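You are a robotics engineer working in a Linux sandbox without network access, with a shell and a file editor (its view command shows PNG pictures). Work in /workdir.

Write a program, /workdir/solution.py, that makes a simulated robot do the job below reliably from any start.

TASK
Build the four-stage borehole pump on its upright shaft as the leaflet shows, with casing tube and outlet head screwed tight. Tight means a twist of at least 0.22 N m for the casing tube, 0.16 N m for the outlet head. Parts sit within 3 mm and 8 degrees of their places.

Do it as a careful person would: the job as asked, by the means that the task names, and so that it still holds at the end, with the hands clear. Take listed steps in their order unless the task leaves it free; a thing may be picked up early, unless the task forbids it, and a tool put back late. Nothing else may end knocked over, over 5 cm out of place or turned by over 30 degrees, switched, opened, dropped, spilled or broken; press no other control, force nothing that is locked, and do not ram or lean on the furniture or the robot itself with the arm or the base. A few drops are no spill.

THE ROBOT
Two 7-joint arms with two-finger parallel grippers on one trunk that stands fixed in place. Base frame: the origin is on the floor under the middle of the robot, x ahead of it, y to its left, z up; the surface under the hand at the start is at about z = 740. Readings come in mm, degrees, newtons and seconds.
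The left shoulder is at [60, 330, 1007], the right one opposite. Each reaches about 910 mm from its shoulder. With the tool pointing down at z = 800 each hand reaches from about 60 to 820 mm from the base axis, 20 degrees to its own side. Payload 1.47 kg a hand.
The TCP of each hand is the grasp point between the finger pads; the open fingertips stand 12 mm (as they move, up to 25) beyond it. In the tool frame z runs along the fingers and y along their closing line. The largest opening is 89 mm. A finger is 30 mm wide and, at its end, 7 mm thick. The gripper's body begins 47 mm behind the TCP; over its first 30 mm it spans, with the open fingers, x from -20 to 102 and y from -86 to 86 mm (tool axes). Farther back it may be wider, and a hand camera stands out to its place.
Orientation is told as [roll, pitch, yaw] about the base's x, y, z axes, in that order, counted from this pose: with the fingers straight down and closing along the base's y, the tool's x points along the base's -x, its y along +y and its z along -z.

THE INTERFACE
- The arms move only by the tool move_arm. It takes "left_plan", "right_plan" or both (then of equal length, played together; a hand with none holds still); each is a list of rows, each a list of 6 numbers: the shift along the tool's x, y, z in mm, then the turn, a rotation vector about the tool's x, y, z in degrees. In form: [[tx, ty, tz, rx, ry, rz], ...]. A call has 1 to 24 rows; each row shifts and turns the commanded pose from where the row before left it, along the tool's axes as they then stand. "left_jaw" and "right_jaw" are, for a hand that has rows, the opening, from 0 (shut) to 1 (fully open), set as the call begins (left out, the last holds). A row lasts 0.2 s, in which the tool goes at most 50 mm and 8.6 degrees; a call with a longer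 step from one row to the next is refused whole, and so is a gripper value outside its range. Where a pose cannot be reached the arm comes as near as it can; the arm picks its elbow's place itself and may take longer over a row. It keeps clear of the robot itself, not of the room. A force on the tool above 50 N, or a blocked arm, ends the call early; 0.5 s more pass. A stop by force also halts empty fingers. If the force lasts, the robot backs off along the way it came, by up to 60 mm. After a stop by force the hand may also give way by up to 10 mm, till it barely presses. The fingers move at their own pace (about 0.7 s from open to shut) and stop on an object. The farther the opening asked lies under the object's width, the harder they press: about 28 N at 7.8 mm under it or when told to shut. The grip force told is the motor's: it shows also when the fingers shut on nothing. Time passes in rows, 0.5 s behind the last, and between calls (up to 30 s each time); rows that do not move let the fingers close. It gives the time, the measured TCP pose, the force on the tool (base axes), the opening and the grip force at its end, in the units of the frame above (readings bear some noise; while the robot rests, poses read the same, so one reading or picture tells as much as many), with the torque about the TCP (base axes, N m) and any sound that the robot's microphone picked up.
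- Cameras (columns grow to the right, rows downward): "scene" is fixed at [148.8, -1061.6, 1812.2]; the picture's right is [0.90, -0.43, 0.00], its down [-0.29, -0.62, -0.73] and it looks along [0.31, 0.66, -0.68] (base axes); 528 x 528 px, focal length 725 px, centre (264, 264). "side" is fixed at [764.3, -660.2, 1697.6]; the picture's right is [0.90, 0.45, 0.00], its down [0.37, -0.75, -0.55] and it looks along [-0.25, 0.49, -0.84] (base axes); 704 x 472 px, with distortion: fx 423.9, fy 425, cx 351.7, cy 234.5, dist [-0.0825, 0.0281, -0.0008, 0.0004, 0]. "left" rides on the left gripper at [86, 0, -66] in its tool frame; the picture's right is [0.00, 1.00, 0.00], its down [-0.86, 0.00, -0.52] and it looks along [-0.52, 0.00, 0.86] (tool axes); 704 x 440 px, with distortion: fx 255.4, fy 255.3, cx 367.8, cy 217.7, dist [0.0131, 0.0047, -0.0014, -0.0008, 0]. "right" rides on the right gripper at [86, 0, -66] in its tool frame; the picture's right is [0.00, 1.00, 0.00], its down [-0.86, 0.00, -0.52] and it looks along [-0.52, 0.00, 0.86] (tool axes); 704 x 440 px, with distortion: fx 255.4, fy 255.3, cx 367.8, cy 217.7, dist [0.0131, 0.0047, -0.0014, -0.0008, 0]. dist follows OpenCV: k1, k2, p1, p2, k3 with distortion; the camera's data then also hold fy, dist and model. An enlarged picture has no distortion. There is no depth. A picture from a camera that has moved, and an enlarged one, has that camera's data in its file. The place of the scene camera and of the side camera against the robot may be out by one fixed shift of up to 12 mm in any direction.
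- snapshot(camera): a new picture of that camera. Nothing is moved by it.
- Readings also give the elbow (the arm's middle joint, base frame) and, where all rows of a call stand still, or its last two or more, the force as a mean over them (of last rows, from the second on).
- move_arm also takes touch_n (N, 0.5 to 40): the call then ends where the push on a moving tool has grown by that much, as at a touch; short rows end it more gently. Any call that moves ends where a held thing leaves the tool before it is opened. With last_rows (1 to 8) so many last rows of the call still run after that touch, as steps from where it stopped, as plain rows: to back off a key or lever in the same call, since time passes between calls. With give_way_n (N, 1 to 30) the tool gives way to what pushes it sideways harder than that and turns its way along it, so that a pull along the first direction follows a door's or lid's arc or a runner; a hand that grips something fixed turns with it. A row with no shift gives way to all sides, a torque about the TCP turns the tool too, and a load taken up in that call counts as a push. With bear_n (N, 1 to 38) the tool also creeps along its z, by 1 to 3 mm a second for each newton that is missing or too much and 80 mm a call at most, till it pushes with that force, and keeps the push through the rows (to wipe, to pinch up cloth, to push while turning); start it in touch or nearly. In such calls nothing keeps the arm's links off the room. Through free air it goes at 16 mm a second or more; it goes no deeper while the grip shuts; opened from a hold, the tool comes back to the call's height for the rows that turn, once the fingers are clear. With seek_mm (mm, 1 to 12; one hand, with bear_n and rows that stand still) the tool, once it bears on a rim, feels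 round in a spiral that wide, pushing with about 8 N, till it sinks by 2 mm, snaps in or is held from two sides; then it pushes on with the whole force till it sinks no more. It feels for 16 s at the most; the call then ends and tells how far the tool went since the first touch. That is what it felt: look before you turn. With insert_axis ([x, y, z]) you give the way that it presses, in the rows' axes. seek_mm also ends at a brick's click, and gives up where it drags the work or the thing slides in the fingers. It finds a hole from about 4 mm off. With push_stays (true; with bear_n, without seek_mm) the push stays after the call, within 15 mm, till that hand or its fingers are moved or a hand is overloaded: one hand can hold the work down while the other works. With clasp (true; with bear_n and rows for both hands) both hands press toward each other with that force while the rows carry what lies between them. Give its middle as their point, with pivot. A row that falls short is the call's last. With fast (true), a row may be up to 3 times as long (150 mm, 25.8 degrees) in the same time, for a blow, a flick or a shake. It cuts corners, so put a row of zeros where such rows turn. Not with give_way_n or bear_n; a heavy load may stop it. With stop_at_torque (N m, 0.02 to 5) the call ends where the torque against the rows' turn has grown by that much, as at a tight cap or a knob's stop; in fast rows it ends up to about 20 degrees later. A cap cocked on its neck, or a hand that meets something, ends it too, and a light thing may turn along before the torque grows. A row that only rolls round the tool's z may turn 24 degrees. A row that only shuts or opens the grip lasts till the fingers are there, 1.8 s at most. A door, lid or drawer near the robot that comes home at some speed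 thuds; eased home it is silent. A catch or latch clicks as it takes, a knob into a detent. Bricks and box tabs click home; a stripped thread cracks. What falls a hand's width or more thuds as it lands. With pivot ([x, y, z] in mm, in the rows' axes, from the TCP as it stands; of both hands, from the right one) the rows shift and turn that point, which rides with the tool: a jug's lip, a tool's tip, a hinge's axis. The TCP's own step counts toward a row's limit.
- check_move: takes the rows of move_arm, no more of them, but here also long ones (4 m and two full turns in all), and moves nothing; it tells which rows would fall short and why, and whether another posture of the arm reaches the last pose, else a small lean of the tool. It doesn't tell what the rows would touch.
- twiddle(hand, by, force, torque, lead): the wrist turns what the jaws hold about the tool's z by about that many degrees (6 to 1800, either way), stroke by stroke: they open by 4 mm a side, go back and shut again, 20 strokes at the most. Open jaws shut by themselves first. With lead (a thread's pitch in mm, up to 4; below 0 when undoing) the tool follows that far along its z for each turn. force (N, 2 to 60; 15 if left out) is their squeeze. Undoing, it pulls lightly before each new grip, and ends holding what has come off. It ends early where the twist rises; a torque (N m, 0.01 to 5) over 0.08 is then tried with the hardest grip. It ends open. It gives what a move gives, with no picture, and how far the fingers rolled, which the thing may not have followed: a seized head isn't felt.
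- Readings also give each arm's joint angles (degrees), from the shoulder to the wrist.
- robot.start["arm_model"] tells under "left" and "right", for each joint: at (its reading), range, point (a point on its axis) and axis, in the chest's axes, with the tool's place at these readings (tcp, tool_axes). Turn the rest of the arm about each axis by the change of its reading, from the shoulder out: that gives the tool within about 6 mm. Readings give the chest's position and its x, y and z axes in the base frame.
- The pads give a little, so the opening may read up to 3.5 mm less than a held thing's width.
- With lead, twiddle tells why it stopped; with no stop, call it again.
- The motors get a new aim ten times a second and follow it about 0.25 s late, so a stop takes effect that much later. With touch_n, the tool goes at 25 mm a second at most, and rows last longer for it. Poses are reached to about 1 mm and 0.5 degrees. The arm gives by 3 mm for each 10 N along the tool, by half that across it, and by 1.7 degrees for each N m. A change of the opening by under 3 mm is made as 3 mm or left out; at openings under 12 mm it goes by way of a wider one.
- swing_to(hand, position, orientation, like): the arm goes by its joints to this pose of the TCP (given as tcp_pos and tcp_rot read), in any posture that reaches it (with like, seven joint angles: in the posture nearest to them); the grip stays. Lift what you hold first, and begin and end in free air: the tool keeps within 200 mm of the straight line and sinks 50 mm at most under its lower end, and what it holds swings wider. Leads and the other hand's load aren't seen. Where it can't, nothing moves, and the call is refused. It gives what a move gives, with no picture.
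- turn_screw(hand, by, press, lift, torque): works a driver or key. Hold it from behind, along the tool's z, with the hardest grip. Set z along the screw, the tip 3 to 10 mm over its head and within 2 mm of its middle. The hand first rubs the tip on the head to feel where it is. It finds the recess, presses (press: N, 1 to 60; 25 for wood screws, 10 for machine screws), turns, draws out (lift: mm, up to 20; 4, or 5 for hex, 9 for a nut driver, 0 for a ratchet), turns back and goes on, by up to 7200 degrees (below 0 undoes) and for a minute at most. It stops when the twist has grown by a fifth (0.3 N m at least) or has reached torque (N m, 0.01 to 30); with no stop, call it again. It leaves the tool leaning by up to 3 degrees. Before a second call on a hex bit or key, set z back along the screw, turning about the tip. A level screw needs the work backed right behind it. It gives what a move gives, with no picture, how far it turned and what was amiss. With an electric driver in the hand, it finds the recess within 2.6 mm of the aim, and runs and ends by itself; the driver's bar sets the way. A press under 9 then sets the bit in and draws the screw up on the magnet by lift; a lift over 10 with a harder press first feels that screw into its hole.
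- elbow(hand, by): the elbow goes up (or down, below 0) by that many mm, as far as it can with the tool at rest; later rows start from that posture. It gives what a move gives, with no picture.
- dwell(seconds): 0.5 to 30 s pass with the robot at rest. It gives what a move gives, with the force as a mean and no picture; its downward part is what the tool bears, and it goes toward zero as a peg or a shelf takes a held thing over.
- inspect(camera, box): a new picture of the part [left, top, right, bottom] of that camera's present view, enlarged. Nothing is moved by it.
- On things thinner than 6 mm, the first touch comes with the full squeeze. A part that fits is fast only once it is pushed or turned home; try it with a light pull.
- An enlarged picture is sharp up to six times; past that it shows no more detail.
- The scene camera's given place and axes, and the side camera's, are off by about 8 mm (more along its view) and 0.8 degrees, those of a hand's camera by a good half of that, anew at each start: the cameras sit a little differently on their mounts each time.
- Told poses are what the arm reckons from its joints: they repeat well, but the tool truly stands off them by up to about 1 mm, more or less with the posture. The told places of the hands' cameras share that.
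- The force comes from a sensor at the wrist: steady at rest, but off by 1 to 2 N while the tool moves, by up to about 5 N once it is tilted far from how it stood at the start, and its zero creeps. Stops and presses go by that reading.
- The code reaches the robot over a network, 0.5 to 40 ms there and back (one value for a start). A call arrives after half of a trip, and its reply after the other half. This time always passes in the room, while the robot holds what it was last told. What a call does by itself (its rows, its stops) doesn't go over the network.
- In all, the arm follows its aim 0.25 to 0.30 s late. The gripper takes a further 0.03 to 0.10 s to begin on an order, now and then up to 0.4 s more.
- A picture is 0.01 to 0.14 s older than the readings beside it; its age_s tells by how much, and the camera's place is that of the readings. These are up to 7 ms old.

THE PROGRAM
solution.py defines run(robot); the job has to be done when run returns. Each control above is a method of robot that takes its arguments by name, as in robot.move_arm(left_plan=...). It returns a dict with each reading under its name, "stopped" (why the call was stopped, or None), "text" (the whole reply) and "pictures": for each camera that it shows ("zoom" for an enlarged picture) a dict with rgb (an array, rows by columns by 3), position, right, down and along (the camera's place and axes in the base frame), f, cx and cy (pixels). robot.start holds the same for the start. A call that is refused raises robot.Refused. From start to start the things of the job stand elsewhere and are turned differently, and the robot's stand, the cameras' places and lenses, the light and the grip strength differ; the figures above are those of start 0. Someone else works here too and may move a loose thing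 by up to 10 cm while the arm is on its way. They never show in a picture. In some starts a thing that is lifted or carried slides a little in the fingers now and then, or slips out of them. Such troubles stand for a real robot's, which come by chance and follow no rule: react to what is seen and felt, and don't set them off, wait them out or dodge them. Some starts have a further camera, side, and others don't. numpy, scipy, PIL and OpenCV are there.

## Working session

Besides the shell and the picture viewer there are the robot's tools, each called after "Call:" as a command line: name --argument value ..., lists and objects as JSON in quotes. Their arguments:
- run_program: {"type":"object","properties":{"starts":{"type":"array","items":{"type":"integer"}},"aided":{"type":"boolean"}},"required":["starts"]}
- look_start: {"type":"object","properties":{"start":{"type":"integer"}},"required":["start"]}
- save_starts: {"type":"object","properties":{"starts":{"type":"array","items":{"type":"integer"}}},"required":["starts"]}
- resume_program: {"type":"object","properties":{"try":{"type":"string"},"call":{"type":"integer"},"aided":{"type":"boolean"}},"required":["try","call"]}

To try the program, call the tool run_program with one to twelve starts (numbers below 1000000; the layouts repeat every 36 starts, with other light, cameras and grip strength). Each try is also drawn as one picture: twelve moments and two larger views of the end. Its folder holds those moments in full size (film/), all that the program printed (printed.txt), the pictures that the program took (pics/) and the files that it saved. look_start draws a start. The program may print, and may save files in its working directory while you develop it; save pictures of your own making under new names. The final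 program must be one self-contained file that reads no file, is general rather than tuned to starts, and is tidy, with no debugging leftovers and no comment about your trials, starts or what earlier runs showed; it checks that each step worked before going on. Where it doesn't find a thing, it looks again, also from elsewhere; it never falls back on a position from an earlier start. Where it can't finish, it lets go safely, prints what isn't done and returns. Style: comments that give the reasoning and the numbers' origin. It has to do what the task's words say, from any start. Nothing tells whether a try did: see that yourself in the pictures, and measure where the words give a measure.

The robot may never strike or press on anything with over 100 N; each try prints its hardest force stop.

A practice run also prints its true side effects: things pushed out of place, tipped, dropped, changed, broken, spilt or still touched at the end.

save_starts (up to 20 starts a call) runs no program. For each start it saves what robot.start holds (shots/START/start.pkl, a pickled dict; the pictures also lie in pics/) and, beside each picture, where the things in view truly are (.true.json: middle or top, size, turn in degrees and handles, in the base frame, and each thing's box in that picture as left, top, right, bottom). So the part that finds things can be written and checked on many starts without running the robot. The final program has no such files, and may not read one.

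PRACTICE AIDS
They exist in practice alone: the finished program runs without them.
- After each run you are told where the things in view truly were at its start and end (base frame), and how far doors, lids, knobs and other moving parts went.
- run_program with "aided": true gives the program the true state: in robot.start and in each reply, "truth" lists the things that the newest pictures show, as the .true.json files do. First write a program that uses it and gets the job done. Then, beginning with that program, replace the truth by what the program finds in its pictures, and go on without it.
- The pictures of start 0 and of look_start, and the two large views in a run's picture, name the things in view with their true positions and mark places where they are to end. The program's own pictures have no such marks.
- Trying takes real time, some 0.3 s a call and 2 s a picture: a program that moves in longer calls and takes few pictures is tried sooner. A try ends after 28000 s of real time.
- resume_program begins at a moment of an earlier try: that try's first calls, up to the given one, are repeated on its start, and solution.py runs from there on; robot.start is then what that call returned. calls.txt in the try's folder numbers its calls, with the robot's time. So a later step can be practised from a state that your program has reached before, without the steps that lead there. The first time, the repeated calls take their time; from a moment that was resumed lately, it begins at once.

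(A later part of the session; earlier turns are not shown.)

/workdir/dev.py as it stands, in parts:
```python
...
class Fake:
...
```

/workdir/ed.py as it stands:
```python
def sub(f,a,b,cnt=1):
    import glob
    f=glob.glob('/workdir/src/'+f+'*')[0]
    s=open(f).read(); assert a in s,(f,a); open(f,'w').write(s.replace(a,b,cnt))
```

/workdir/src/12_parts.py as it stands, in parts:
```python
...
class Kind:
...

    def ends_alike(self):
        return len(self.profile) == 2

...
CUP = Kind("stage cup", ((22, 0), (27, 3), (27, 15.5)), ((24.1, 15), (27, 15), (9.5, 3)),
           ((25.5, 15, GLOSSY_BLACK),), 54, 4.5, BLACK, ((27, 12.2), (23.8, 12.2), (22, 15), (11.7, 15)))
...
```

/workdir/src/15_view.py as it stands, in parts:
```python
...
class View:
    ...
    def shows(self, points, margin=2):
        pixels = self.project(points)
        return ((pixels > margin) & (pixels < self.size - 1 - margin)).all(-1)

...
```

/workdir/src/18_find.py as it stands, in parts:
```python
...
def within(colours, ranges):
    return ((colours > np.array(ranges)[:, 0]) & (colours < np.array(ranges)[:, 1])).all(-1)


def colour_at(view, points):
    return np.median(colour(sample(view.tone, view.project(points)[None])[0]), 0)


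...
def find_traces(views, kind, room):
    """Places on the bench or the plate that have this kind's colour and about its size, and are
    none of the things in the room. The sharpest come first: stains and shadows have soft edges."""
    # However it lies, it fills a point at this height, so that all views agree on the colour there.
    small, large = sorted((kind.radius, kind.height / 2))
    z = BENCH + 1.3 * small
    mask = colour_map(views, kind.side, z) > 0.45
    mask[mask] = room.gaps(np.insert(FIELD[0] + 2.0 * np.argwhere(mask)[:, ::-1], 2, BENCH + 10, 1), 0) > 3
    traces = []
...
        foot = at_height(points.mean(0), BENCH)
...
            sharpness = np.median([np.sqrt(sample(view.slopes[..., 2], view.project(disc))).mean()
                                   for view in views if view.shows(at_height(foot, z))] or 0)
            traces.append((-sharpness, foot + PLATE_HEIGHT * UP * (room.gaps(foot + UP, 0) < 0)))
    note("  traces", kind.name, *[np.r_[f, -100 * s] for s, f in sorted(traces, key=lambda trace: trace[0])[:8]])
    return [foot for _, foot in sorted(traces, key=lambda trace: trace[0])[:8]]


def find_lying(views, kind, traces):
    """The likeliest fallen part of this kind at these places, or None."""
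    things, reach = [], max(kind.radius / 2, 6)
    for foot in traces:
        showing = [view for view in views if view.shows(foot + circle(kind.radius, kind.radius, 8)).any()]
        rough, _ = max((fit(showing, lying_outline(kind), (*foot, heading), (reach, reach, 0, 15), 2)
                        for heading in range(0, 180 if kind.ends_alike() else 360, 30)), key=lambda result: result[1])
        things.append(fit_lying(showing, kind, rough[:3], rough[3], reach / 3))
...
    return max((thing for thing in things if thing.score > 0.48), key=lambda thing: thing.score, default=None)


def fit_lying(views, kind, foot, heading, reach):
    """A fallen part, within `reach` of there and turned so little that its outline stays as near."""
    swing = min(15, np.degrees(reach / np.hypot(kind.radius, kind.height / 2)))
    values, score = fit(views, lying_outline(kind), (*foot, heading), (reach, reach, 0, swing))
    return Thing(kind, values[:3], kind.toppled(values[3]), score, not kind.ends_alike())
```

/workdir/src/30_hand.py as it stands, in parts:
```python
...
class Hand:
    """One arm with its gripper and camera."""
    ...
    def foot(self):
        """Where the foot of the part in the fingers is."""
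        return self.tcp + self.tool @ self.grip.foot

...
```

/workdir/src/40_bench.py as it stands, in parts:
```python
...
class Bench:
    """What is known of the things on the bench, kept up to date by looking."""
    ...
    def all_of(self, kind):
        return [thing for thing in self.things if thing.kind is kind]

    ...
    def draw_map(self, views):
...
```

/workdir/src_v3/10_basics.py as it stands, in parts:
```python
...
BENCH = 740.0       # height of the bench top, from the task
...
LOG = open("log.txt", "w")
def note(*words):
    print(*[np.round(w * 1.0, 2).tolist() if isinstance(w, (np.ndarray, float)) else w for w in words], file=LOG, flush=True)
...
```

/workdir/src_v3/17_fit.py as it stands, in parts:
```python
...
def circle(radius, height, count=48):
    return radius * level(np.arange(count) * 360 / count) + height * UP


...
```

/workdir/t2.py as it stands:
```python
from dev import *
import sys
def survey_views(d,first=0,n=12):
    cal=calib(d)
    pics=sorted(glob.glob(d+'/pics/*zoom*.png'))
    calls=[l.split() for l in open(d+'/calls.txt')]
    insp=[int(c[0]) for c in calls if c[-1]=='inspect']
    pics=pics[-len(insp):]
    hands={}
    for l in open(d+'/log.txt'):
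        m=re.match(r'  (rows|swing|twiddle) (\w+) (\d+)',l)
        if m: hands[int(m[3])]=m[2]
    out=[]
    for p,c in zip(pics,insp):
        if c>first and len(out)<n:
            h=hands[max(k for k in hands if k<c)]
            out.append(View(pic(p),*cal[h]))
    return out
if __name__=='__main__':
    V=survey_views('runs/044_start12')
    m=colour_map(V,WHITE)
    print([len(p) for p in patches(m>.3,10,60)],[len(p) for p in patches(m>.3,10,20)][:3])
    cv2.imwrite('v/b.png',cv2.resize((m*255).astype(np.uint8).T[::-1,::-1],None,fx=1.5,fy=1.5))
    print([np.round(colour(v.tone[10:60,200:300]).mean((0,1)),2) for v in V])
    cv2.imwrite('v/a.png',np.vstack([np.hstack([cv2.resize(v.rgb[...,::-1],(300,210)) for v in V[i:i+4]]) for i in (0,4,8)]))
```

```bash
cd /workdir; cat > /tmp/p6.py <<'EOF'
import sys; sys.path.insert(0,'/workdir')
from ed import sub
sub('18','''key=lambda trace: trace[0])[:8]]

''','''key=lambda trace: trace[0])[:20]]

''')
sub('18','''    return [foot for _, foot in sorted(traces, key=lambda trace: trace[0])[:20]]''','''    return [foot for _, foot in sorted(traces, key=lambda trace: trace[0])[:20]]''')
sub('40','self.traces.get(kind, ())','self.traces.get(kind, [])[:6]')
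sub('18','note("  traces", kind.name,','note("  traces", kind.name, len(traces),')
EOF
python /tmp/p6.py; grep -n "\[:20\]\|\[:8\]" src/18_find.py | cut -c1-80; python - <<'EOF'
from t2 import *
import io,dev
H=[Hand(Fake(0),'right'),Hand(Fake(0),'left')]
V=survey_views('runs/043_start0',188);B=Bench(H);dev.LOG=io.StringIO();t0=time.time();B.draw_map(V)
print(time.time()-t0,[l[:260] for l in dev.LOG.getvalue().split('\n') if 'cup' in l and ('traces' in l or 'lying' in l)])
print([(t.foot.round(),t.axis.round(1)) for t in B.all_of(CUP)])
EOF
grep -i "cup" runs/043_start0/log.txt | tail -8 | cut -c1-150
```

```text
139:    note("  traces", kind.name, len(traces), *[np.r_[f, -100 * s] for s, f i
140:    return [foot for _, foot in sorted(traces, key=lambda trace: trace[0])[:
44.0744948387146 ['  traces stage cup 23 [560.34, 552.89, 740.0, 12.65] [194.35, 220.83, 740.0, 11.17] [172.5, 415.63, 740.0, 11.08] [197.23, -220.26, 740.0, 10.79] [602.5, -56.0, 740.0, 10.63] [691.52, 554.4, 740.0, 9.32] [470.67, 555.02, 740.0, 8.91] [175.01, -418.54, 740.0, 8', '  lying stage cup [679.94, 81.95, -89.01, 0.7] [662.79, 278.67, -74.89, 0.66]']
[(array([ 674., -111.,  740.]), array([0., 0., 1.])), (array([339., 138., 740.]), array([0., 0., 1.])), (array([391., 312., 740.]), array([0., 0., 1.])), (array([680.,  82., 740.]), array([ 0., -1.,  0.]))]
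TAKE stage cup [636.5, 166.31, 740.0] [-0.0, -0.0, -1.0] right heading -15.0 lean 62.0 70 25.44
SET DOWN stage cup 20.45 [420.0, 280.0, 740.0] 177.0 [-0.68, 0.69, 0.26]
TAKE stage cup [665.5, 262.81, 740.0] [-0.0, -0.0, -1.0] left heading 255.0 lean 60.0 70 3.97
SET DOWN stage cup 2.04 [660.0, 280.0, 740.0] 177.0 [-0.26, 0.97, 0.0]
SEE stage cup 97 [660.19, 279.13, 740.0] [-0.26, 0.97, 0.0] ([662.0, 279.0, 767.0], 90, 14.0)
TAKE stage cup [662.0, 279.0, 740.0] [0.26, -0.97, -0.0] left heading -75.1 lean -30.0 70 4.8
SET DOWN stage cup 4.58 [660.0, 260.0, 740.0] 90.0 [-0.0, 0.0, 1.0]
SEE stage cup 258 [660.81, 260.07, 740.0] [0.0, 0.0, 1.0] ([661.0, 260.0, 748.0], 0, -100.0)
```

```bash
cd /workdir; cat > /tmp/p7.py <<'EOF'
import sys; sys.path.insert(0,'/workdir')
from ed import sub
sub('12','''    def ends_alike(self):''','''    def core(self):
        """A height that it fills however it lies, so that all views agree on the colour there."""
        return 1.3 * min(self.radius, self.height / 2)

    def ends_alike(self):''')
sub('18','''    # However it lies, it fills a point at this height, so that all views agree on the colour there.
    small, large = sorted((kind.radius, kind.height / 2))
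    z = BENCH + 1.3 * small
''','''    (small, large), z = sorted((kind.radius, kind.height / 2)), BENCH + kind.core()
''')
sub('18','''        things.append(fit_lying(showing, kind, rough[:3], rough[3], reach / 3))
''','''        thing = fit_lying(showing, kind, rough[:3], rough[3], reach / 3)
        # From a shadow, the fit can stray to another part of much the same shape.
        core = thing.foot + circle(kind.core() / 3, kind.core())
        tones = [colour_at(view, core) for view in showing if view.shows(core).all()]
        if tones and within(np.array(tones), kind.side).mean() > 0.3:
            things.append(thing)
''')
EOF
python /tmp/p7.py; sed -i "/045_start12/d" t6.py; python t6.py | grep -v -e ignored -e "other way" -e '^  lying'| cut -c1-170 | tr '\n' ';' | sed 's/==/\n==/g; s/  */ /g; s/ 740.\]/]/g'; echo; python t6.py x | grep -v -e ignored | cut -c1-100 | tr '\n' ';' | sed 's/==/\n==/g; s/  */ /g'
```

```text
== runs/043_start0 188 47s missing ['casing tube'] min score 0.57; valve seat [600. 146.] inv 0.75; strainer ring [ 400. -340.] lies 60 0.69; thrust spacer [559. 236.] lies 74 0.57; stage cup [663. 279.] lies -75 0.66; stage diffuser [681. 80.] lies 90 0.77; bearing sleeve [519. 336.] lies 92 0.62;
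== runs/043_start11 189 50s missing [] min score 0.61; valve seat [594. 435.] inv 0.82; strainer ring [457. 160.] lies 61 0.61; thrust spacer [579. 216.] lies 106 0.70; stage cup [702. 400.] lies -74 0.76; stage diffuser [ 420. -278.] lies 15 0.77; bearing sleeve [ 621. -283.] lies 120 0.71; casing tube [441. -92.] lies 119 0.69;
== runs/043_start5 190 42s missing [] min score 0.59; valve seat [625. 364.] inv 0.79; stage cup [491. 361.] lies -106 0.70; stage diffuser [ 463. -280.] lies 90 0.81; bearing sleeve [ 541. -217.] lies 74 0.70; casing tube [ 619. -350.] lies 144 0.74;
== runs/046_start1 175 38s missing [] min score 0.57; stage impeller [487. 369.] lies -38 0.72; stage impeller [ 440. -216.] lies 159 0.70; stage impeller [ 622. -398.] lies 162 0.64; poppet [511. 386.] lies 3 0.57; casing tube [ 552. -368.] lies 87 0.74;
== runs/046_start7 238 17s missing [] min score 0.71; casing tube [ 591. -324.] lies 32 0.71;

== runs/030_start1 0 18s missing [] min score 0.75;
== runs/030_start2 0 18s missing [] min score 0.72;
== runs/031_start13 0 17s missing [] min score 0.76;
== runs/031_start2 0 17s missing [] min score 0.73;
== runs/031_start3 0 17s missing [] min score 0.76;
== runs/031_start4 0 17s missing [] min score 0.72;
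== runs/031_start7 0 17s missing [] min score 0.72;
== runs/031_start9 0 18s missing [] min score 0.72;
== runs/041_start0 0 18s missing [] min score 0.69;
== runs/041_start11 0 19s missing [] min score 0.71;
== runs/041_start5 0 18s missing [] min score 0.72;
== runs/041_start6 0 17s missing [] min score 0.74;
== runs/043_start0 0 18s missing [] min score 0.69;
== runs/043_start11 0 20s missing [] min score 0.71;
== runs/043_start5 0 19s missing [] min score 0.73;
== runs/044_start0 0 18s missing [] min score 0.69;
== runs/044_start12 0 20s missing [] min score 0.69;
== runs/044_start6 0 18s missing [] min score 0.75;
```

```bash
cd /workdir && ls && wc -l src/*.py && cat src/10_basics.py src/12_parts.py src/15_view.py
```

```text
__pycache__
cal0.py
cal012.pkl
dev.py
dr.py
e1.py
e10.py
e2.py
e3.py
e4.py
e5.py
e6.py
e7.py
e8.py
e9.py
ed.py
exp_tube.py
lg.sh
lib0.py
log.txt
m2.py
map0.pkl
map11.pkl
map13.pkl
map2.pkl
map3.pkl
map5.pkl
map6.pkl
map9.pkl
meas.py
mkdev.sh
mkfinal.py
mont.py
pics
pk.py
runs
shots
sm.sh
solution.py
src
src_v0
src_v1
src_v2
src_v3
start0
t1.py
t10.py
t11.py
t12.py
t2.py
t3.py
t4.py
t5.py
t6.py
t7.py
t8.py
t9.py
tl.sh
tr.py
v
   82 src/10_basics.py
  139 src/12_parts.py
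  142 src/15_view.py
   93 src/17_fit.py
  162 src/18_find.py
   59 src/20_chain.py
   62 src/25_room.py
  290 src/30_hand.py
  177 src/40_bench.py
  270 src/50_parts.py
  342 src/55_stack.py
 1818 total
"""Builds the four-stage borehole pump.

The hands' cameras are calibrated on the grain of the bench, which is then mapped. Each part is
picked up with leaning fingers, so that the hand's camera looks straight down on it; the part and
the shaft are measured from one pose, and the part is taken down till it touches at the height
that it should have. The casing tube is first stood on end. Tube and head are screwed down from
above to a torque. After any setback the hands are cleared, the bench is mapped anew and the step
is tried again.

Lengths are in mm and angles in degrees; places are in the robot's base frame.
"""
import itertools
from collections import Counter
from dataclasses import dataclass, field, replace
from functools import cached_property

import cv2
import numpy as np
from scipy.ndimage import maximum_filter
from scipy.optimize import least_squares
from scipy.spatial.distance import cdist
from scipy.spatial.transform import Rotation

BENCH = 740.0       # height of the bench top, from the task
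UP = np.array([0.0, 0.0, 1.0])


class Setback(Exception):
    """A step has gone wrong, but may work when tried again."""


# dev{
LOG = open("log.txt", "w")
def note(*words):
    print(*[np.round(w * 1.0, 2).tolist() if isinstance(w, (np.ndarray, float)) else w for w in words], file=LOG, flush=True)
def note_move(what, hand, reply, *more):
    g = lambda k: np.array(reply[hand.name + "_" + k], float)
    why = reply["stopped"] or ""
    why = "TOUCH" if "changed by as much as was asked" in why else why[:400]
    note("  " + what, hand.name, getattr(hand.robot, "n", ""), reply["t"], *more, "tcp", g("tcp_pos"), "err", g("tcp_pos") - hand.aim[0], "j", np.round(g("joint angles")).astype(int).tolist(), "F", g("contact_force"), "w", float(g("grip_width")), why, "")
    heard = [l for l in reply["text"].split("\n") if "sound" in l or "hear" in l or "thud" in l]
    if heard or why not in ("", "TOUCH"): note("  EVENT", reply["t"], g("tcp_pos"), why[:150], heard)
# }dev
# ------------------------------------------------------------------ geometry

def unit(vector):
    return vector / np.linalg.norm(vector, axis=-1, keepdims=True)


def wrap(angle, period=360.0):
    return (angle + period / 2) % period - period / 2


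def level(heading):
    """Horizontal unit vector at this angle from the base's x axis."""
    a = np.radians(heading)
    return np.stack([np.cos(a), np.sin(a), np.zeros_like(a)], -1)


def bearing(vector):
    return np.degrees(np.arctan2(vector[..., 1], vector[..., 0]))


def turn(rotation_vector):
    """Rotation matrix of a rotation vector in degrees."""
    return Rotation.from_rotvec(np.asarray(rotation_vector, float), degrees=True).as_matrix()


def turn_of(matrix):
    return Rotation.from_matrix(matrix).as_rotvec(degrees=True)


def attitude(heading, lean):
    """Tool axes (as columns) with level closing line and the fingers leaning from straight
    down towards the heading. The hand's camera is then on the heading's side, on top."""
    ahead, t = level(heading), np.radians(np.asarray(lean, float))[..., None]
    x, z = ahead * np.cos(t) + UP * np.sin(t), ahead * np.sin(t) - UP * np.cos(t)
    return np.stack([x, np.cross(z, x), z], -1)


def at_height(point, z):
    return np.array([point[0], point[1], z], float)


# --------------------------------------------------------------------- parts

# Colours as ranges of lightness, red over green and blue over green, against the wood's.
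WOOD = (-1.0, 0.35), (-0.13, 0.13), (-0.13, 0.15)
BLUE = (-0.6, 0.6), (-1.2, -0.25), (0.25, 1.0)
RED = (-0.7, 0.5), (0.2, 1.3), (-0.3, 0.3)
GREEN = (-0.5, 0.6), (-1.6, -0.35), (-0.7, -0.05)
BRASS = (-0.7, 0.9), (-0.2, 0.35), (-1.0, -0.07)
WHITE = (0.25, 1.2), (-0.25, 0.05), (-0.06, 0.25)
IVORY = (0.25, 1.2), (-0.25, 0.05), (-0.2, 0.25)
GREY = (-0.1, 0.9), (-0.25, 0.05), (0.0, 0.25)
BLACK = (-1.8, -0.1), (-0.25, 0.0), (0.04, 0.25)
GLOSSY_BLACK = (-1.8, 0.2), (-0.25, 0.05), (0.0, 0.25)
SHADE = (-2.5, 0.1), (-0.25, 0.3), (-0.7, 0.25)
SLATE = (-0.7, 0.4), (-0.5, -0.1), (0.1, 0.4)
STEEL = (0.15, 1.5), (-0.3, 0.0), (0.0, 0.3)
THIN_STEEL = (-0.3, 1.5), (-0.3, 0.02), (0.02, 0.3)


@dataclass(frozen=True, eq=False)
class Kind:
    """A kind of round part. Measures are in mm, from pictures; heights count from its foot."""
    name: str
    profile: tuple      # corners (radius, height) of the convex shape that wraps it, from its foot up
    rings: tuple        # round edges (radius, height) that show from above, the clearest first
    bands: tuple        # (radius, height, colour) of places that tell it from the other kinds
    width: float = 0    # across the wall by which it is held for fitting
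    low: float = 0      # the lowest that a finger's corner then comes
    side: tuple = ()    # its colour when it has fallen over
    underside: tuple = ()       # round edges that show when it stands on its head, if they are others

    @cached_property
    def radius(self):
        return max(radius for radius, _ in self.profile)

    @cached_property
    def height(self):
        return self.profile[-1][1]

    def core(self):
        """A height that it fills however it lies, so that all views agree on the colour there."""
        return 1.3 * min(self.radius, self.height / 2)

    def ends_alike(self):
        return len(self.profile) == 2

    def wall(self):
        """The heights between which it is widest."""
        return np.array([height for radius, height in self.profile if radius == self.radius])

    def reach(self, cosine):
        """How far it reaches from its middle in a direction at this cosine to its axis."""
        sine = np.sqrt(max(1 - cosine ** 2, 0))
        return max(radius * sine + (height - self.height / 2) * cosine for radius, height in self.profile)

    def toppled(self, heading):
        """Its axis when it has fallen over: it then lies on the last stretch of its profile."""
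        wider, higher = np.subtract(self.profile[-1], self.profile[-2])
        return unit(higher * level(heading) + wider * UP)


STRAINER = Kind("strainer ring", ((29.5, 0), (29.5, 26)), ((28.2, 26), (29.6, 26)),
                ((28.85, 26, THIN_STEEL), (18, 0, SHADE)), 59, 15, STEEL)
SPACER = Kind("thrust spacer", ((8.3, 0), (8.3, 12)), ((6.2, 11.5), (8.3, 11.5)),
              ((7.3, 11.5, BRASS), (2, 6, SHADE)), 16.5, 2.5, BRASS)
CUP = Kind("stage cup", ((22, 0), (27, 3), (27, 15.5)), ((24.1, 15), (27, 15), (9.5, 3)),
           ((25.5, 15, GLOSSY_BLACK),), 54, 4.5, BLACK, ((27, 12.2), (23.8, 12.2), (22, 15), (11.7, 15)))
IMPELLER = Kind("stage impeller", ((5.6, 0), (21.5, 0), (21.5, 8), (8.2, 21)), ((21.5, 7.7), (12, 8), (5.4, 21)),
                ((15, 8, WHITE), (19.5, 8, WHITE)), 16.5, 11, IVORY)
DIFFUSER = Kind("stage diffuser", ((22, 0), (27, 3), (27, 11.5)), ((24, 11.3), (27, 11.3), (8.9, 3.8)),
                ((25.5, 11.3, BLUE),), 54, 4, BLUE, ((27, 8), (23.7, 8), (21.9, 11), (10.8, 11), (9, 8)))
SLEEVE = Kind("bearing sleeve", ((8.1, 0), (8.1, 11)), ((6, 11), (8.1, 11)),
              ((7, 11, WHITE), (2, 6, SHADE)), 16, 2.5, WHITE)
SPIDER = Kind("bearing spider", ((22, 0), (27, 3), (27, 18.5)), ((24, 18.5), (27, 18.5), (12.5, 14), (8.6, 14)),
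              ((25.5, 18.5, RED),), 54, 5, RED, ((27, 15), (23.7, 15), (21, 17.5), (12.5, 16)))
SEAT = Kind("valve seat", ((22, 0), (27, 3), (27, 12.5)), ((23.8, 12.5), (27, 12.5), (19, 10.5), (11.8, 7.5)),
            ((25.5, 12.5, GREY), (15, 9, GREY)), 54, 4, STEEL,
            ((27, 9.5), (23.8, 9.5), (21.9, 12.5), (13.6, 12.5), (11.8, 9.5)))
POPPET = Kind("poppet", ((10.5, 0), (17.5, 7), (17.5, 8.5), (6, 21)), ((17.5, 8.5), (5.1, 21)),
              ((12, 8.5, GREEN),), 12, 12, GREEN)
HEAD = Kind("outlet head", ((26.2, 0), (29.8, 7), (29.8, 17), (21, 43)), ((12.8, 43), (20, 43), (24.3, 21), (29.8, 17)),
            ((20, 43, BRASS), (5, 40, SHADE)), 42, 27, BRASS, ((19.7, 42.5), (26.1, 42.5), (29.6, 35), (13.1, 22)))
TUBE = Kind("casing tube", ((30, 0), (30, 138)), ((28.5, 138), (30, 138)), ((29.2, 138, THIN_STEEL),), 59.5, 108, STEEL)
BASE = Kind("pump base", ((62, 0), (62, 60)), ((24, 60), (26.5, 60)), ((15, 48, BRASS), (50, 8, SLATE)))

LOOSE_KINDS = TUBE, HEAD, STRAINER, SPIDER, DIFFUSER, SEAT, CUP, IMPELLER, POPPET, SPACER, SLEEVE  # dev

# The shaft is a hexagon with a tapered tip; the impellers' bores are hexagons, too.
SHAFT_TOP, SHAFT_RADIUS = 157.0, 6.0
TIP_APOTHEM, BORE_APOTHEM = 2.65, 5.35
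PLATE_WIDTH, PLATE_HEIGHT = 120.0, 5.0

# The leaflet's steps, with the height above the bench at which each part's foot comes to rest.
# Tube and head rest on their threads there, and go 4 mm lower as they are screwed down.
STEPS = [(STRAINER, 22.0), (SPACER, 48.0),
         *((kind, first + 22 * stage) for stage in range(4)
           for kind, first in ((CUP, 57.2), (IMPELLER, 60.0), (DIFFUSER, 69.8))),
         (SLEEVE, 148.3), (SPIDER, 144.5), (SEAT, 160.3), (POPPET, 164.0), (TUBE, 51.6), (HEAD, 178.6)]
LEAFLET_WIDTH, LEAFLET_HEIGHT, LEAFLET_LEAN = 420.0, 270.0, 30.0
TIGHT = {TUBE: 0.22, HEAD: 0.16}              # N m, from the task
THREAD_LEAD, THREAD_TRAVEL = 1.5, 4.3


@dataclass(eq=False)
class Thing:
    """A part on the bench."""
    kind: Kind
    foot: np.ndarray                          # the point under its middle
    axis: np.ndarray = field(default_factory=UP.copy)     # the way that its own top faces
    score: float = 1.0
    sure: bool = False                        # whether it is known which end of the axis is the top

    def upright(self):
        return self.axis[2] > 0.9

    def lies(self):
        return abs(self.axis[2]) < 0.9

    def middle(self):
        return self.foot + self.kind.reach(-self.axis[2]) * UP

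    def top(self):
        return self.middle()[2] + self.kind.reach(self.axis[2]) - BENCH

    def length(self):
        """As seen from above, along the way that its axis heads."""
        return 2 * max(self.kind.reach(sign * np.hypot(*self.axis[:2])) for sign in (1, -1))

    def extent(self):
        return max(self.kind.radius, self.length() / 2)

    def rings(self):
        return self.kind.rings if self.upright() or not self.kind.underside else self.kind.underside

    def focus(self):
        """The point at which a picture of it is aimed."""
        return self.middle() if self.lies() else self.foot + self.rings()[0][1] * UP


# ------------------------------------------------------------------ pictures

class View:
    """An enlarged, and so undistorted, picture with its camera.

    `mount` corrects the camera's told place (mm) and axes (degrees). `wood` is the bench's
    colour to this camera: colours are judged against it, which takes out light and colour cast."""

    def __init__(self, picture, mount, wood):
        self.rgb = picture["rgb"]
        self.tone = np.log((self.rgb + 10.0) / (wood + 10.0)).astype(np.float32)
        self.size = np.array(self.rgb.shape[1::-1])
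        self.told_place = np.array(picture["position"], float)
        axes = np.array([picture["right"], picture["down"], picture["along"]], float).T
        self.told_axes = Rotation.from_matrix(axes).as_matrix()
        # The told centre counts from the corner of a pixel, array indices from its middle.
        self.lens = np.array([[picture["f"], 0, picture["cx"] - 0.5],
                              [0, picture["f"], picture["cy"] - 0.5], [0, 0, 1]])
        self.slopes = edge_tensor(self.tone)
        self.correct(mount)

    def correct(self, mount):
        self.place = self.told_place + self.told_axes @ mount[:3]
        self.axes = self.told_axes @ turn(mount[3:6])

    def project(self, points):
        local = (np.asarray(points, float) - self.place) @ self.axes @ self.lens.T
        return local[..., :2] / np.maximum(local[..., 2:], 1e-3)

    def on_plane(self, pixels, z):
        rays = np.c_[pixels, np.ones(len(pixels))] @ np.linalg.inv(self.lens).T @ self.axes.T
        return self.place + rays * ((z - self.place[2]) / rays[:, 2:])

    def shows(self, points, margin=2):
        pixels = self.project(points)
        return ((pixels > margin) & (pixels < self.size - 1 - margin)).all(-1)

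    def pixel_size(self, point):
        """Millimetres to a pixel at that point."""
        return (point - self.place) @ self.axes[:, 2] / self.lens[0, 0]

    def plan(self, corner, shape, z, scale=1.0):
        """The level plane at height z redrawn as a map (columns along x, rows along y, `scale`
        mm to a pixel), and the part of that map which the picture covers."""
        steps = np.column_stack([[scale, 0, 0], [0, scale, 0], at_height(corner, z) - self.place])
        matrix, flags = self.lens @ self.axes.T @ steps, cv2.INTER_LINEAR | cv2.WARP_INVERSE_MAP
        shrink = scale * self.lens[0, 0] / (self.place[2] - z)
        tone = cv2.GaussianBlur(self.tone, (0, 0), shrink / 2.5) if shrink > 1.5 else self.tone
        size = (int(shape[0]), int(shape[1]))
        seen = cv2.warpPerspective(np.full(tone.shape[:2], 255, np.uint8), matrix, size, flags=flags)
        return cv2.warpPerspective(tone, matrix, size, flags=flags, borderMode=cv2.BORDER_REPLICATE), seen == 255


def edge_tensor(tone):
    """For each pixel the squared slope of the colours: as a vector at twice the slope's angle,
    so that dark-to-light and light-to-dark edges are alike, and as its whole size."""
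    # The wood's grain and shadows are mostly in lightness, so changes of hue weigh more.
    smooth = cv2.GaussianBlur(colour(tone) * np.float32([1.5, 2, 2]), (0, 0), 0.8)
    dx, dy = (cv2.Sobel(smooth, cv2.CV_32F, *order, scale=1 / 8) for order in ((1, 0), (0, 1)))
    xx, yy, xy = (cv2.transform(product, np.ones((1, 3))) for product in (dx * dx, dy * dy, dx * dy))
    return cv2.GaussianBlur(np.dstack([xx - yy, 2 * xy, xx + yy]), (0, 0), 0.6)


def sample(image, pixels):
    """Bilinear values of an image at an array of pixels."""
    flat = pixels.reshape(-1, pixels.shape[-2], 2).astype(np.float32)
    values = cv2.remap(image, flat, None, cv2.INTER_LINEAR, borderMode=cv2.BORDER_REPLICATE)
    return values.reshape(pixels.shape[:-1] + image.shape[2:])


def colour(tone):
    """Lightness, red over green and blue over green of a tone, all as logarithms against wood."""
    return np.stack([tone.mean(-1), tone[..., 0] - tone[..., 1], tone[..., 2] - tone[..., 1]], -1)


def is_wood(tone):
    return (np.abs(colour(cv2.GaussianBlur(tone, (0, 0), 1.5))) < [0.5, 0.1, 0.14]).all(-1)


# --------------------------------------------------------------- calibration

# Corners of what is mapped: the bench within reach, and the robot's own dark stand, which is
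# level with the bench and so near to it that a part can roll across.
FIELD = np.array([[-130.0, -700.0], [960.0, 620.0]])
STAND_WIDTH = 930.0
BENCH_FRONT = 250.0     # the bench's front edge is no farther ahead than this


def match_grain(views, search):
    """Pixels that show the same speck of wood in two views, as (view, view, pixels, pixels)."""
    half, scale = 12, 0.8                     # patches of 20 mm
    reach = half + int(search / scale)
    maps, pairs = [], []
    for view in views:
        tone, seen = view.plan(FIELD[0], (FIELD[1] - FIELD[0]) / scale, BENCH, scale)
        grain = cv2.GaussianBlur(tone.mean(2), (0, 0), 1) - cv2.GaussianBlur(tone.mean(2), (0, 0), 5)
        bare = cv2.erode((is_wood(tone) & seen).astype(np.uint8), np.ones((2 * half + 7,) * 2), borderValue=0)
        bare[:reach] = bare[-reach:] = bare[:, :reach] = bare[:, -reach:] = 0
        maps.append((grain, bare))
    for a, b in itertools.combinations(range(len(views)), 2):
        specks = cv2.goodFeaturesToTrack(maps[a][0], 60, 0.05, half, mask=maps[a][1] & maps[b][1], blockSize=9)
        found = []
        for x, y in np.reshape([] if specks is None else specks, (-1, 2)).astype(int):
            likeness = cv2.matchTemplate(maps[b][0][y - reach:y + reach + 1, x - reach:x + reach + 1],
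                                         maps[a][0][y - half:y + half + 1, x - half:x + half + 1],
                                         cv2.TM_CCOEFF_NORMED)
            _, best, _, (u, v) = cv2.minMaxLoc(likeness)
            if best > 0.8 and 0 < min(u, v) and max(u, v) < len(likeness) - 1:
                offset = summit(likeness[v - 1:v + 2, u - 1:u + 2])
                if np.abs(offset).max() < 1:
                    found.append([[x, y], np.array([x + u, y + v]) + half - reach + offset])
        if len(found) > 3:
            points = np.insert(FIELD[0] + scale * np.array(found), 2, BENCH, -1)
            pairs.append((views[a], views[b], views[a].project(points[:, 0]), views[b].project(points[:, 1])))
    return pairs


def summit(w):
    """Where the paraboloid through 3 by 3 values has its top, from their middle."""
    twist = (w[2, 2] + w[0, 0] - w[0, 2] - w[2, 0]) / 4
    bend = np.array([[w[1, 2] + w[1, 0] - 2 * w[1, 1], twist], [twist, w[2, 1] + w[0, 1] - 2 * w[1, 1]]])
    return -np.linalg.pinv(bend) @ [w[1, 2] - w[1, 0], w[2, 1] - w[0, 1]] / 2


def find_mount(views):
    """The camera's error on its mount: the one at which views from different headings and leans
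    agree on where the wood's specks are. The views are corrected by it. Also returns the median
    disagreement that is left, in mm."""
    def misses(mount):
        for view in views:
            view.correct(mount)
        apart = [(a.on_plane(in_a, BENCH) - b.on_plane(in_b, BENCH))[:, :2].ravel() for a, b, in_a, in_b in pairs]
        return np.concatenate(apart + [mount / [50, 50, 50, 5, 5, 5]])

    mount = np.zeros(6)
    for search in (20, 4):                    # the told mount can put a speck 15 mm off
        pairs = match_grain(views, search)
        mount = least_squares(misses, mount, loss="soft_l1", f_scale=0.3).x
    left = np.abs(misses(mount))
    return mount, np.median(left) if len(left) > 200 else np.inf
```

```bash
cd /workdir && cat src/17_fit.py src/18_find.py
```

```text
# ------------------------------------------------- fitting outlines to edges

FAINT_EDGE = 0.05       # slope of the log colours per pixel at which an edge counts half


def on_edges(view, points, onward, slopes, power=1.0):
    """How well curves lie on edges that run their way, per point. `onward` is each point moved
    a little along its curve. With power 1 any clear edge counts as 1, whatever its contrast;
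    with a lower power strong edges count more, which makes the best place stand out sharper."""
    pixels = view.project(points)
    dx, dy = np.moveaxis(unit(view.project(onward) - pixels + 1e-9), -1, 0)
    slope = sample(slopes, pixels)
    across = slope[..., 0] * (dy * dy - dx * dx) - slope[..., 1] * 2 * dx * dy
    inside = ((pixels > 1) & (pixels < view.size - 2)).all(-1)
    return inside * across / (slope[..., 2] + FAINT_EDGE ** 2) ** power


def fit(views, outline, start, reach, rounds=4):
    """The values at which outline(values, view) lies best on the views' edges, and a score of
    up to 1. It searches a grid within `reach` of the start (the first value is in mm), then
    ever finer ones; edges are widened to suit each grid, so that none falls between its points."""
    best, step = np.array(start, float), np.array(reach, float) / 3
    grid = np.array(list(itertools.product(*[range(-3, 4) if size else [0] for size in step])))
    for _ in range(rounds):
        values, total = best + grid * step, 0
        for view in views:
            points, onward = outline(values, view)
            blur = 0.4 * step[0] / view.pixel_size(points[len(grid) // 2].mean(0))
            slopes = cv2.GaussianBlur(view.slopes, (0, 0), blur) if blur > 0.5 else view.slopes
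            total = total + on_edges(view, points, onward, slopes, 0.75).mean(-1)
        best, step = values[np.argmax(total)], step / 3
    curves = [(view, *outline(best[None], view)) for view in views]
    # Several views may each show a piece of it, as long as they make up a whole.
    shown = max(sum(view.shows(points).mean() for view, points, _ in curves), 1)
    return best, sum(on_edges(*curve, curve[0].slopes).mean() for curve in curves) / shown


def circle(radius, height, count=48):
    return radius * level(np.arange(count) * 360 / count) + height * UP


def round_outline(rings):
    """Outline of level circles (radius, height) round an upright axis; values: its foot."""
    return arcs_outline(np.vstack([circle(radius, height) for radius, height in rings]))


def arcs_outline(shape):
    """The same for any points on such circles."""
    return lambda feet, view: (feet[:, None] + shape, feet[:, None] + shape @ turn(UP).T)


def held_outline(kind, across):
    """The arcs of a part that show between fingers which close along `across`."""
    shape = np.vstack([circle(radius, height, 96) for radius, height in kind.rings])
    return arcs_outline(shape[np.abs(shape @ across) < kind.width / 2 - 1])


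def polygon_outline(sides, apothem):
    """Outline of a level regular polygon; values: its middle and the heading of one of its flats."""
    along = np.tile(np.linspace(-0.8, 0.8, 9), sides)[:, None] * apothem * np.tan(np.pi / sides)

    def outline(values, view):
        normals = values[:, 3:] + np.repeat(np.arange(sides) * 360 / sides, 9)
        points = values[:, None, :3] + apothem * level(normals) + along * level(normals + 90)
        return points, points + 0.1 * level(normals + 90)
    return outline


def lying_outline(kind):
    """Outline of a part that has fallen over; values: the point under its middle, and its axis's heading."""
    rise, ends = kind.toppled(0.0)[2], kind.wall()
    face_up = rise < -0.5                     # it then shows whole circles, but not its top
    count = 0 if face_up else int(np.clip(16 * np.ptp(ends) / (np.pi * kind.radius), 3, 24))
    # Each point has a radius, a height, a share of the way round, and runs either round or along.
    arcs = [(*corner, share, 1) for corner in kind.profile[:-1 if face_up else None] for share in np.linspace(-0.95, 0.95, 16)]
    flanks = [(kind.radius, height, side, 0) for side in (-1, 1) for height in np.linspace(*ends, count + 2)[1:-1]]
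    radii, heights, shares, on_arc = np.array(arcs + flanks).T[..., None]

    def outline(values, view):
        middle = values[:, None, :3] + kind.reach(-rise) * UP
        axis, across = kind.toppled(values[:, 3:]), level(values[:, 3:] + 90)
        over = np.cross(axis, across)
        # Seen along the axis, the camera stands at this angle round the part, and sees this far round.
        aside, above = (np.sum((view.place - middle) * way, -1, keepdims=True) for way in (across, over))
        half = np.pi if face_up else np.arccos(np.minimum(kind.radius / np.hypot(above, aside), 1))

        def surface(heights, shares):
            angle = np.arctan2(above, aside) + half * shares
            return middle + axis * (heights - kind.height / 2) + radii * (across * np.cos(angle) + over * np.sin(angle))
        return surface(heights, shares), surface(heights + 0.1 * (1 - on_arc), shares + 0.01 * on_arc)
    return outline


# -------------------------------------------------------------- finding things

def within(colours, ranges):
    return ((colours > np.array(ranges)[:, 0]) & (colours < np.array(ranges)[:, 1])).all(-1)


def colour_at(view, points):
    return np.median(colour(sample(view.tone, view.project(points)[None])[0]), 0)


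def ring_places(view, rings, floor):
    """Feet of whatever shows rings of the size of the clearest of these, at their height."""
    height = rings[0][1]
    covered = view.on_plane(np.array([[0, 0], [1, 0], [0, 1], [1, 1]]) * view.size, floor + height)[:, :2]
    low, high = np.maximum(covered.min(0), FIELD[0]), np.minimum(covered.max(0), FIELD[1])
    if (high - low).min() < 20:
        return []
    tone, seen = view.plan(low, high - low, floor + height)
    slopes = edge_tensor(tone)
    slopes *= (seen / (slopes[..., 2] + FAINT_EDGE ** 2))[..., None]
    y, x = np.mgrid[-32:33, -32:33]
    pattern = sum(np.exp(-2 * (np.hypot(x, y) - r) ** 2) / r for r, z in rings if abs(z - height) < 1)
    pattern, twice = pattern / pattern.sum(), 2 * np.arctan2(y, x)
    score = (cv2.filter2D(slopes[..., 0], -1, pattern * np.cos(twice))
             + cv2.filter2D(slopes[..., 1], -1, pattern * np.sin(twice)))
    rows, columns = np.nonzero((score > 0.4) & (score == maximum_filter(score, 15)))
    return [at_height(low + place, floor) for place in zip(columns, rows)]


def likeness(view, thing):
    """How well the view shows this part standing there: about 0.7 to 1 for the real one."""
    if not all(within(colour_at(view, thing.foot + circle(r, z)), ranges) for r, z, ranges in thing.kind.bands):
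        return 0.0
    return on_edges(view, *round_outline(thing.rings())(thing.foot[None], view), view.slopes).mean()


def confirm(views, thing):
    """Put the part at its best place near there, and score it by the two best views of the place:
    a ring at another height fits in one view only, and in the others something may hide the part."""
    views = [view for view in views if view.shows(thing.foot + circle(*thing.rings()[0], 8)).all()] or views
    thing.foot, _ = fit(views, round_outline(thing.rings()), thing.foot, (1.5, 1.5, 0), 1)
    thing.score = np.mean(sorted(likeness(view, thing) for view in views)[-2:])


def find_standing(views, kinds, floor=BENCH):
    """The parts that stand, upright or upside down, on the bench or the plate in these views."""
    sightings = []
    for kind, view in itertools.product(kinds, views):
        for rings, axis in ((kind.rings, UP), (kind.underside, -UP)):
            for foot in ring_places(view, rings, floor) if rings else ():
                thing, ground = Thing(kind, foot, axis), colour_at(view, foot + circle(kind.radius + 7, 0))
                # What is round it tells a part from a picture on the leaflet.
                if (kind is BASE or any(within(ground, tone) for tone in (WOOD, SLATE, BLACK))) and likeness(view, thing) > 0.5:
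                    confirm(views, thing)
                    sightings.append(thing)
    things = []
    # Large parts go first, since their hubs and holes can look like small parts.
    for sighting in sorted(sightings, key=lambda s: (s.kind.radius < 10, -s.score)):
        if sighting.score > 0.55 and all(
                np.linalg.norm(sighting.foot - other.foot) > sighting.kind.radius + other.kind.radius - 6
                for other in things if other.kind is not BASE):
            things.append(sighting)
    return things


def colour_map(views, ranges, z=BENCH):
    """On a map of the field with 2 mm cells, the share of the views that show this colour."""
    plans = [view.plan(FIELD[0], (FIELD[1] - FIELD[0]) / 2, z, 2.0) for view in views]
    votes = sum(within(colour(tone), ranges) & seen for tone, seen in plans)
    return votes / np.maximum(sum(seen for _, seen in plans), 1)


def patches(mask, fill, least):
    """The connected patches of such a map as lists of points, the largest first. Gaps under
    `fill` mm are closed, and what is narrower than `least` mm is left out."""
    mask = mask.astype(np.uint8)
    for operation, size in ((cv2.MORPH_CLOSE, fill), (cv2.MORPH_OPEN, least)):
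        mask = cv2.morphologyEx(mask, operation, cv2.getStructuringElement(cv2.MORPH_ELLIPSE, (int(size / 4) * 2 + 1,) * 2))
    count, labels = cv2.connectedComponents(mask)
    return sorted((FIELD[0] + 2.0 * np.argwhere(labels.T == label) for label in range(1, count)), key=len, reverse=True)


def find_leaflet(views, axis):
    """The middle of the leaflet's foot and the heading in which it leans away, or None. It stands
    behind the pump. On a map of the bench, its paper begins along its foot in every view."""
    paper = FIELD[0] + 2.0 * np.argwhere(colour_map(views, WHITE).T > 0.3)
    paper = paper[paper[:, 0] > axis[0]]

    def sharpest_start(heading):
        depths = np.sort(paper @ level(heading)[:2])
        lines = np.arange(axis[0], FIELD[1, 0], 1.0)
        before, at, behind = (np.searchsorted(depths, lines + offset) for offset in (-10, 0, 10))
        rise = behind - 2 * at + before
        return rise.max(), lines[rise.argmax()], heading
    cells, depth, heading = max(sharpest_start(heading) for heading in np.arange(-30.0, 30.0, 0.5))
    if 4 * cells < 10 * LEAFLET_WIDTH / 3:
        return None
    # The margin along the foot bears no print, and so shows the whole width.
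    along = paper[np.abs(paper @ level(heading)[:2] - depth - 6) < 4] @ level(heading + 90)[:2]
    middle = max(np.arange(-400.0, 400.0, 2), key=lambda middle: np.sum(np.abs(along - middle) < LEAFLET_WIDTH / 2))
    note("  leaflet", cells)
    return depth * level(heading) + middle * level(heading + 90) + BENCH * UP, heading


def find_plate(views, axis):
    """Blocks for the pump's square plate, which is turned as its four white bolts are."""
    ring = axis + circle(71, 8, 360)
    white = sum(within(colour(sample(view.tone, view.project(ring)[None])[0]), WHITE) * view.shows(ring) for view in views)
    diagonal = np.angle(white @ np.exp(4j * np.radians(np.arange(360))), deg=True) / 4
    return [block(axis, PLATE_HEIGHT, 0, PLATE_WIDTH, PLATE_WIDTH, diagonal + 45)] + [
        block(axis + 71 * level(diagonal + quarter), 9, 6) for quarter in (0, 90, 180, 270)]


def find_trays(views):
    """Blocks for red things that are much larger than the spider."""
    boxes = [cv2.minAreaRect(points.astype(np.float32))
             for points in patches(colour_map(views, RED, BENCH + 20) > 0.5, 20, 70)]
    return [block(middle, 35, 3, *size, heading) for middle, size, heading in boxes if middle[0] > BENCH_FRONT]


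def find_traces(views, kind, room):
    """Places on the bench or the plate that have this kind's colour and about its size, and are
    none of the things in the room. The sharpest come first: stains and shadows have soft edges."""
    (small, large), z = sorted((kind.radius, kind.height / 2)), BENCH + kind.core()
    mask = colour_map(views, kind.side, z) > 0.45
    mask[mask] = room.gaps(np.insert(FIELD[0] + 2.0 * np.argwhere(mask)[:, ::-1], 2, BENCH + 10, 1), 0) > 3
    traces = []
    for points in patches(mask, 6, small / 2):
        foot = at_height(points.mean(0), BENCH)
        if 0.2 * small < len(points) / large < 3 * large and (foot[0] > BENCH_FRONT or abs(foot[1]) < STAND_WIDTH / 2):
            disc = np.vstack([at_height(foot, z) + circle(radius, 0) for radius in np.linspace(2, large + 3, 12)])
            sharpness = np.median([np.sqrt(sample(view.slopes[..., 2], view.project(disc))).mean()
                                   for view in views if view.shows(at_height(foot, z))] or 0)
            traces.append((-sharpness, foot + PLATE_HEIGHT * UP * (room.gaps(foot + UP, 0) < 0)))
    note("  traces", kind.name, len(traces), *[np.r_[f, -100 * s] for s, f in sorted(traces, key=lambda trace: trace[0])[:8]])
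    return [foot for _, foot in sorted(traces, key=lambda trace: trace[0])[:20]]


def find_lying(views, kind, traces):
    """The likeliest fallen part of this kind at these places, or None."""
    things, reach = [], max(kind.radius / 2, 6)
    for foot in traces:
        showing = [view for view in views if view.shows(foot + circle(kind.radius, kind.radius, 8)).any()]
        rough, _ = max((fit(showing, lying_outline(kind), (*foot, heading), (reach, reach, 0, 15), 2)
                        for heading in range(0, 180 if kind.ends_alike() else 360, 30)), key=lambda result: result[1])
        thing = fit_lying(showing, kind, rough[:3], rough[3], reach / 3)
        # From a shadow, the fit can stray to another part of much the same shape.
        core = thing.foot + circle(kind.core() / 3, kind.core())
        tones = [colour_at(view, core) for view in showing if view.shows(core).all()]
        if tones and within(np.array(tones), kind.side).mean() > 0.3:
            things.append(thing)
    note("  lying", kind.name, *[np.r_[t.foot[:2], bearing(t.axis), t.score] for t in sorted(things, key=lambda t: -t.score)[:2]])
    return max((thing for thing in things if thing.score > 0.48), key=lambda thing: thing.score, default=None)


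def fit_lying(views, kind, foot, heading, reach):
    """A fallen part, within `reach` of there and turned so little that its outline stays as near."""
    swing = min(15, np.degrees(reach / np.hypot(kind.radius, kind.height / 2)))
    values, score = fit(views, lying_outline(kind), (*foot, heading), (reach, reach, 0, swing))
    return Thing(kind, values[:3], kind.toppled(values[3]), score, not kind.ends_alike())
```

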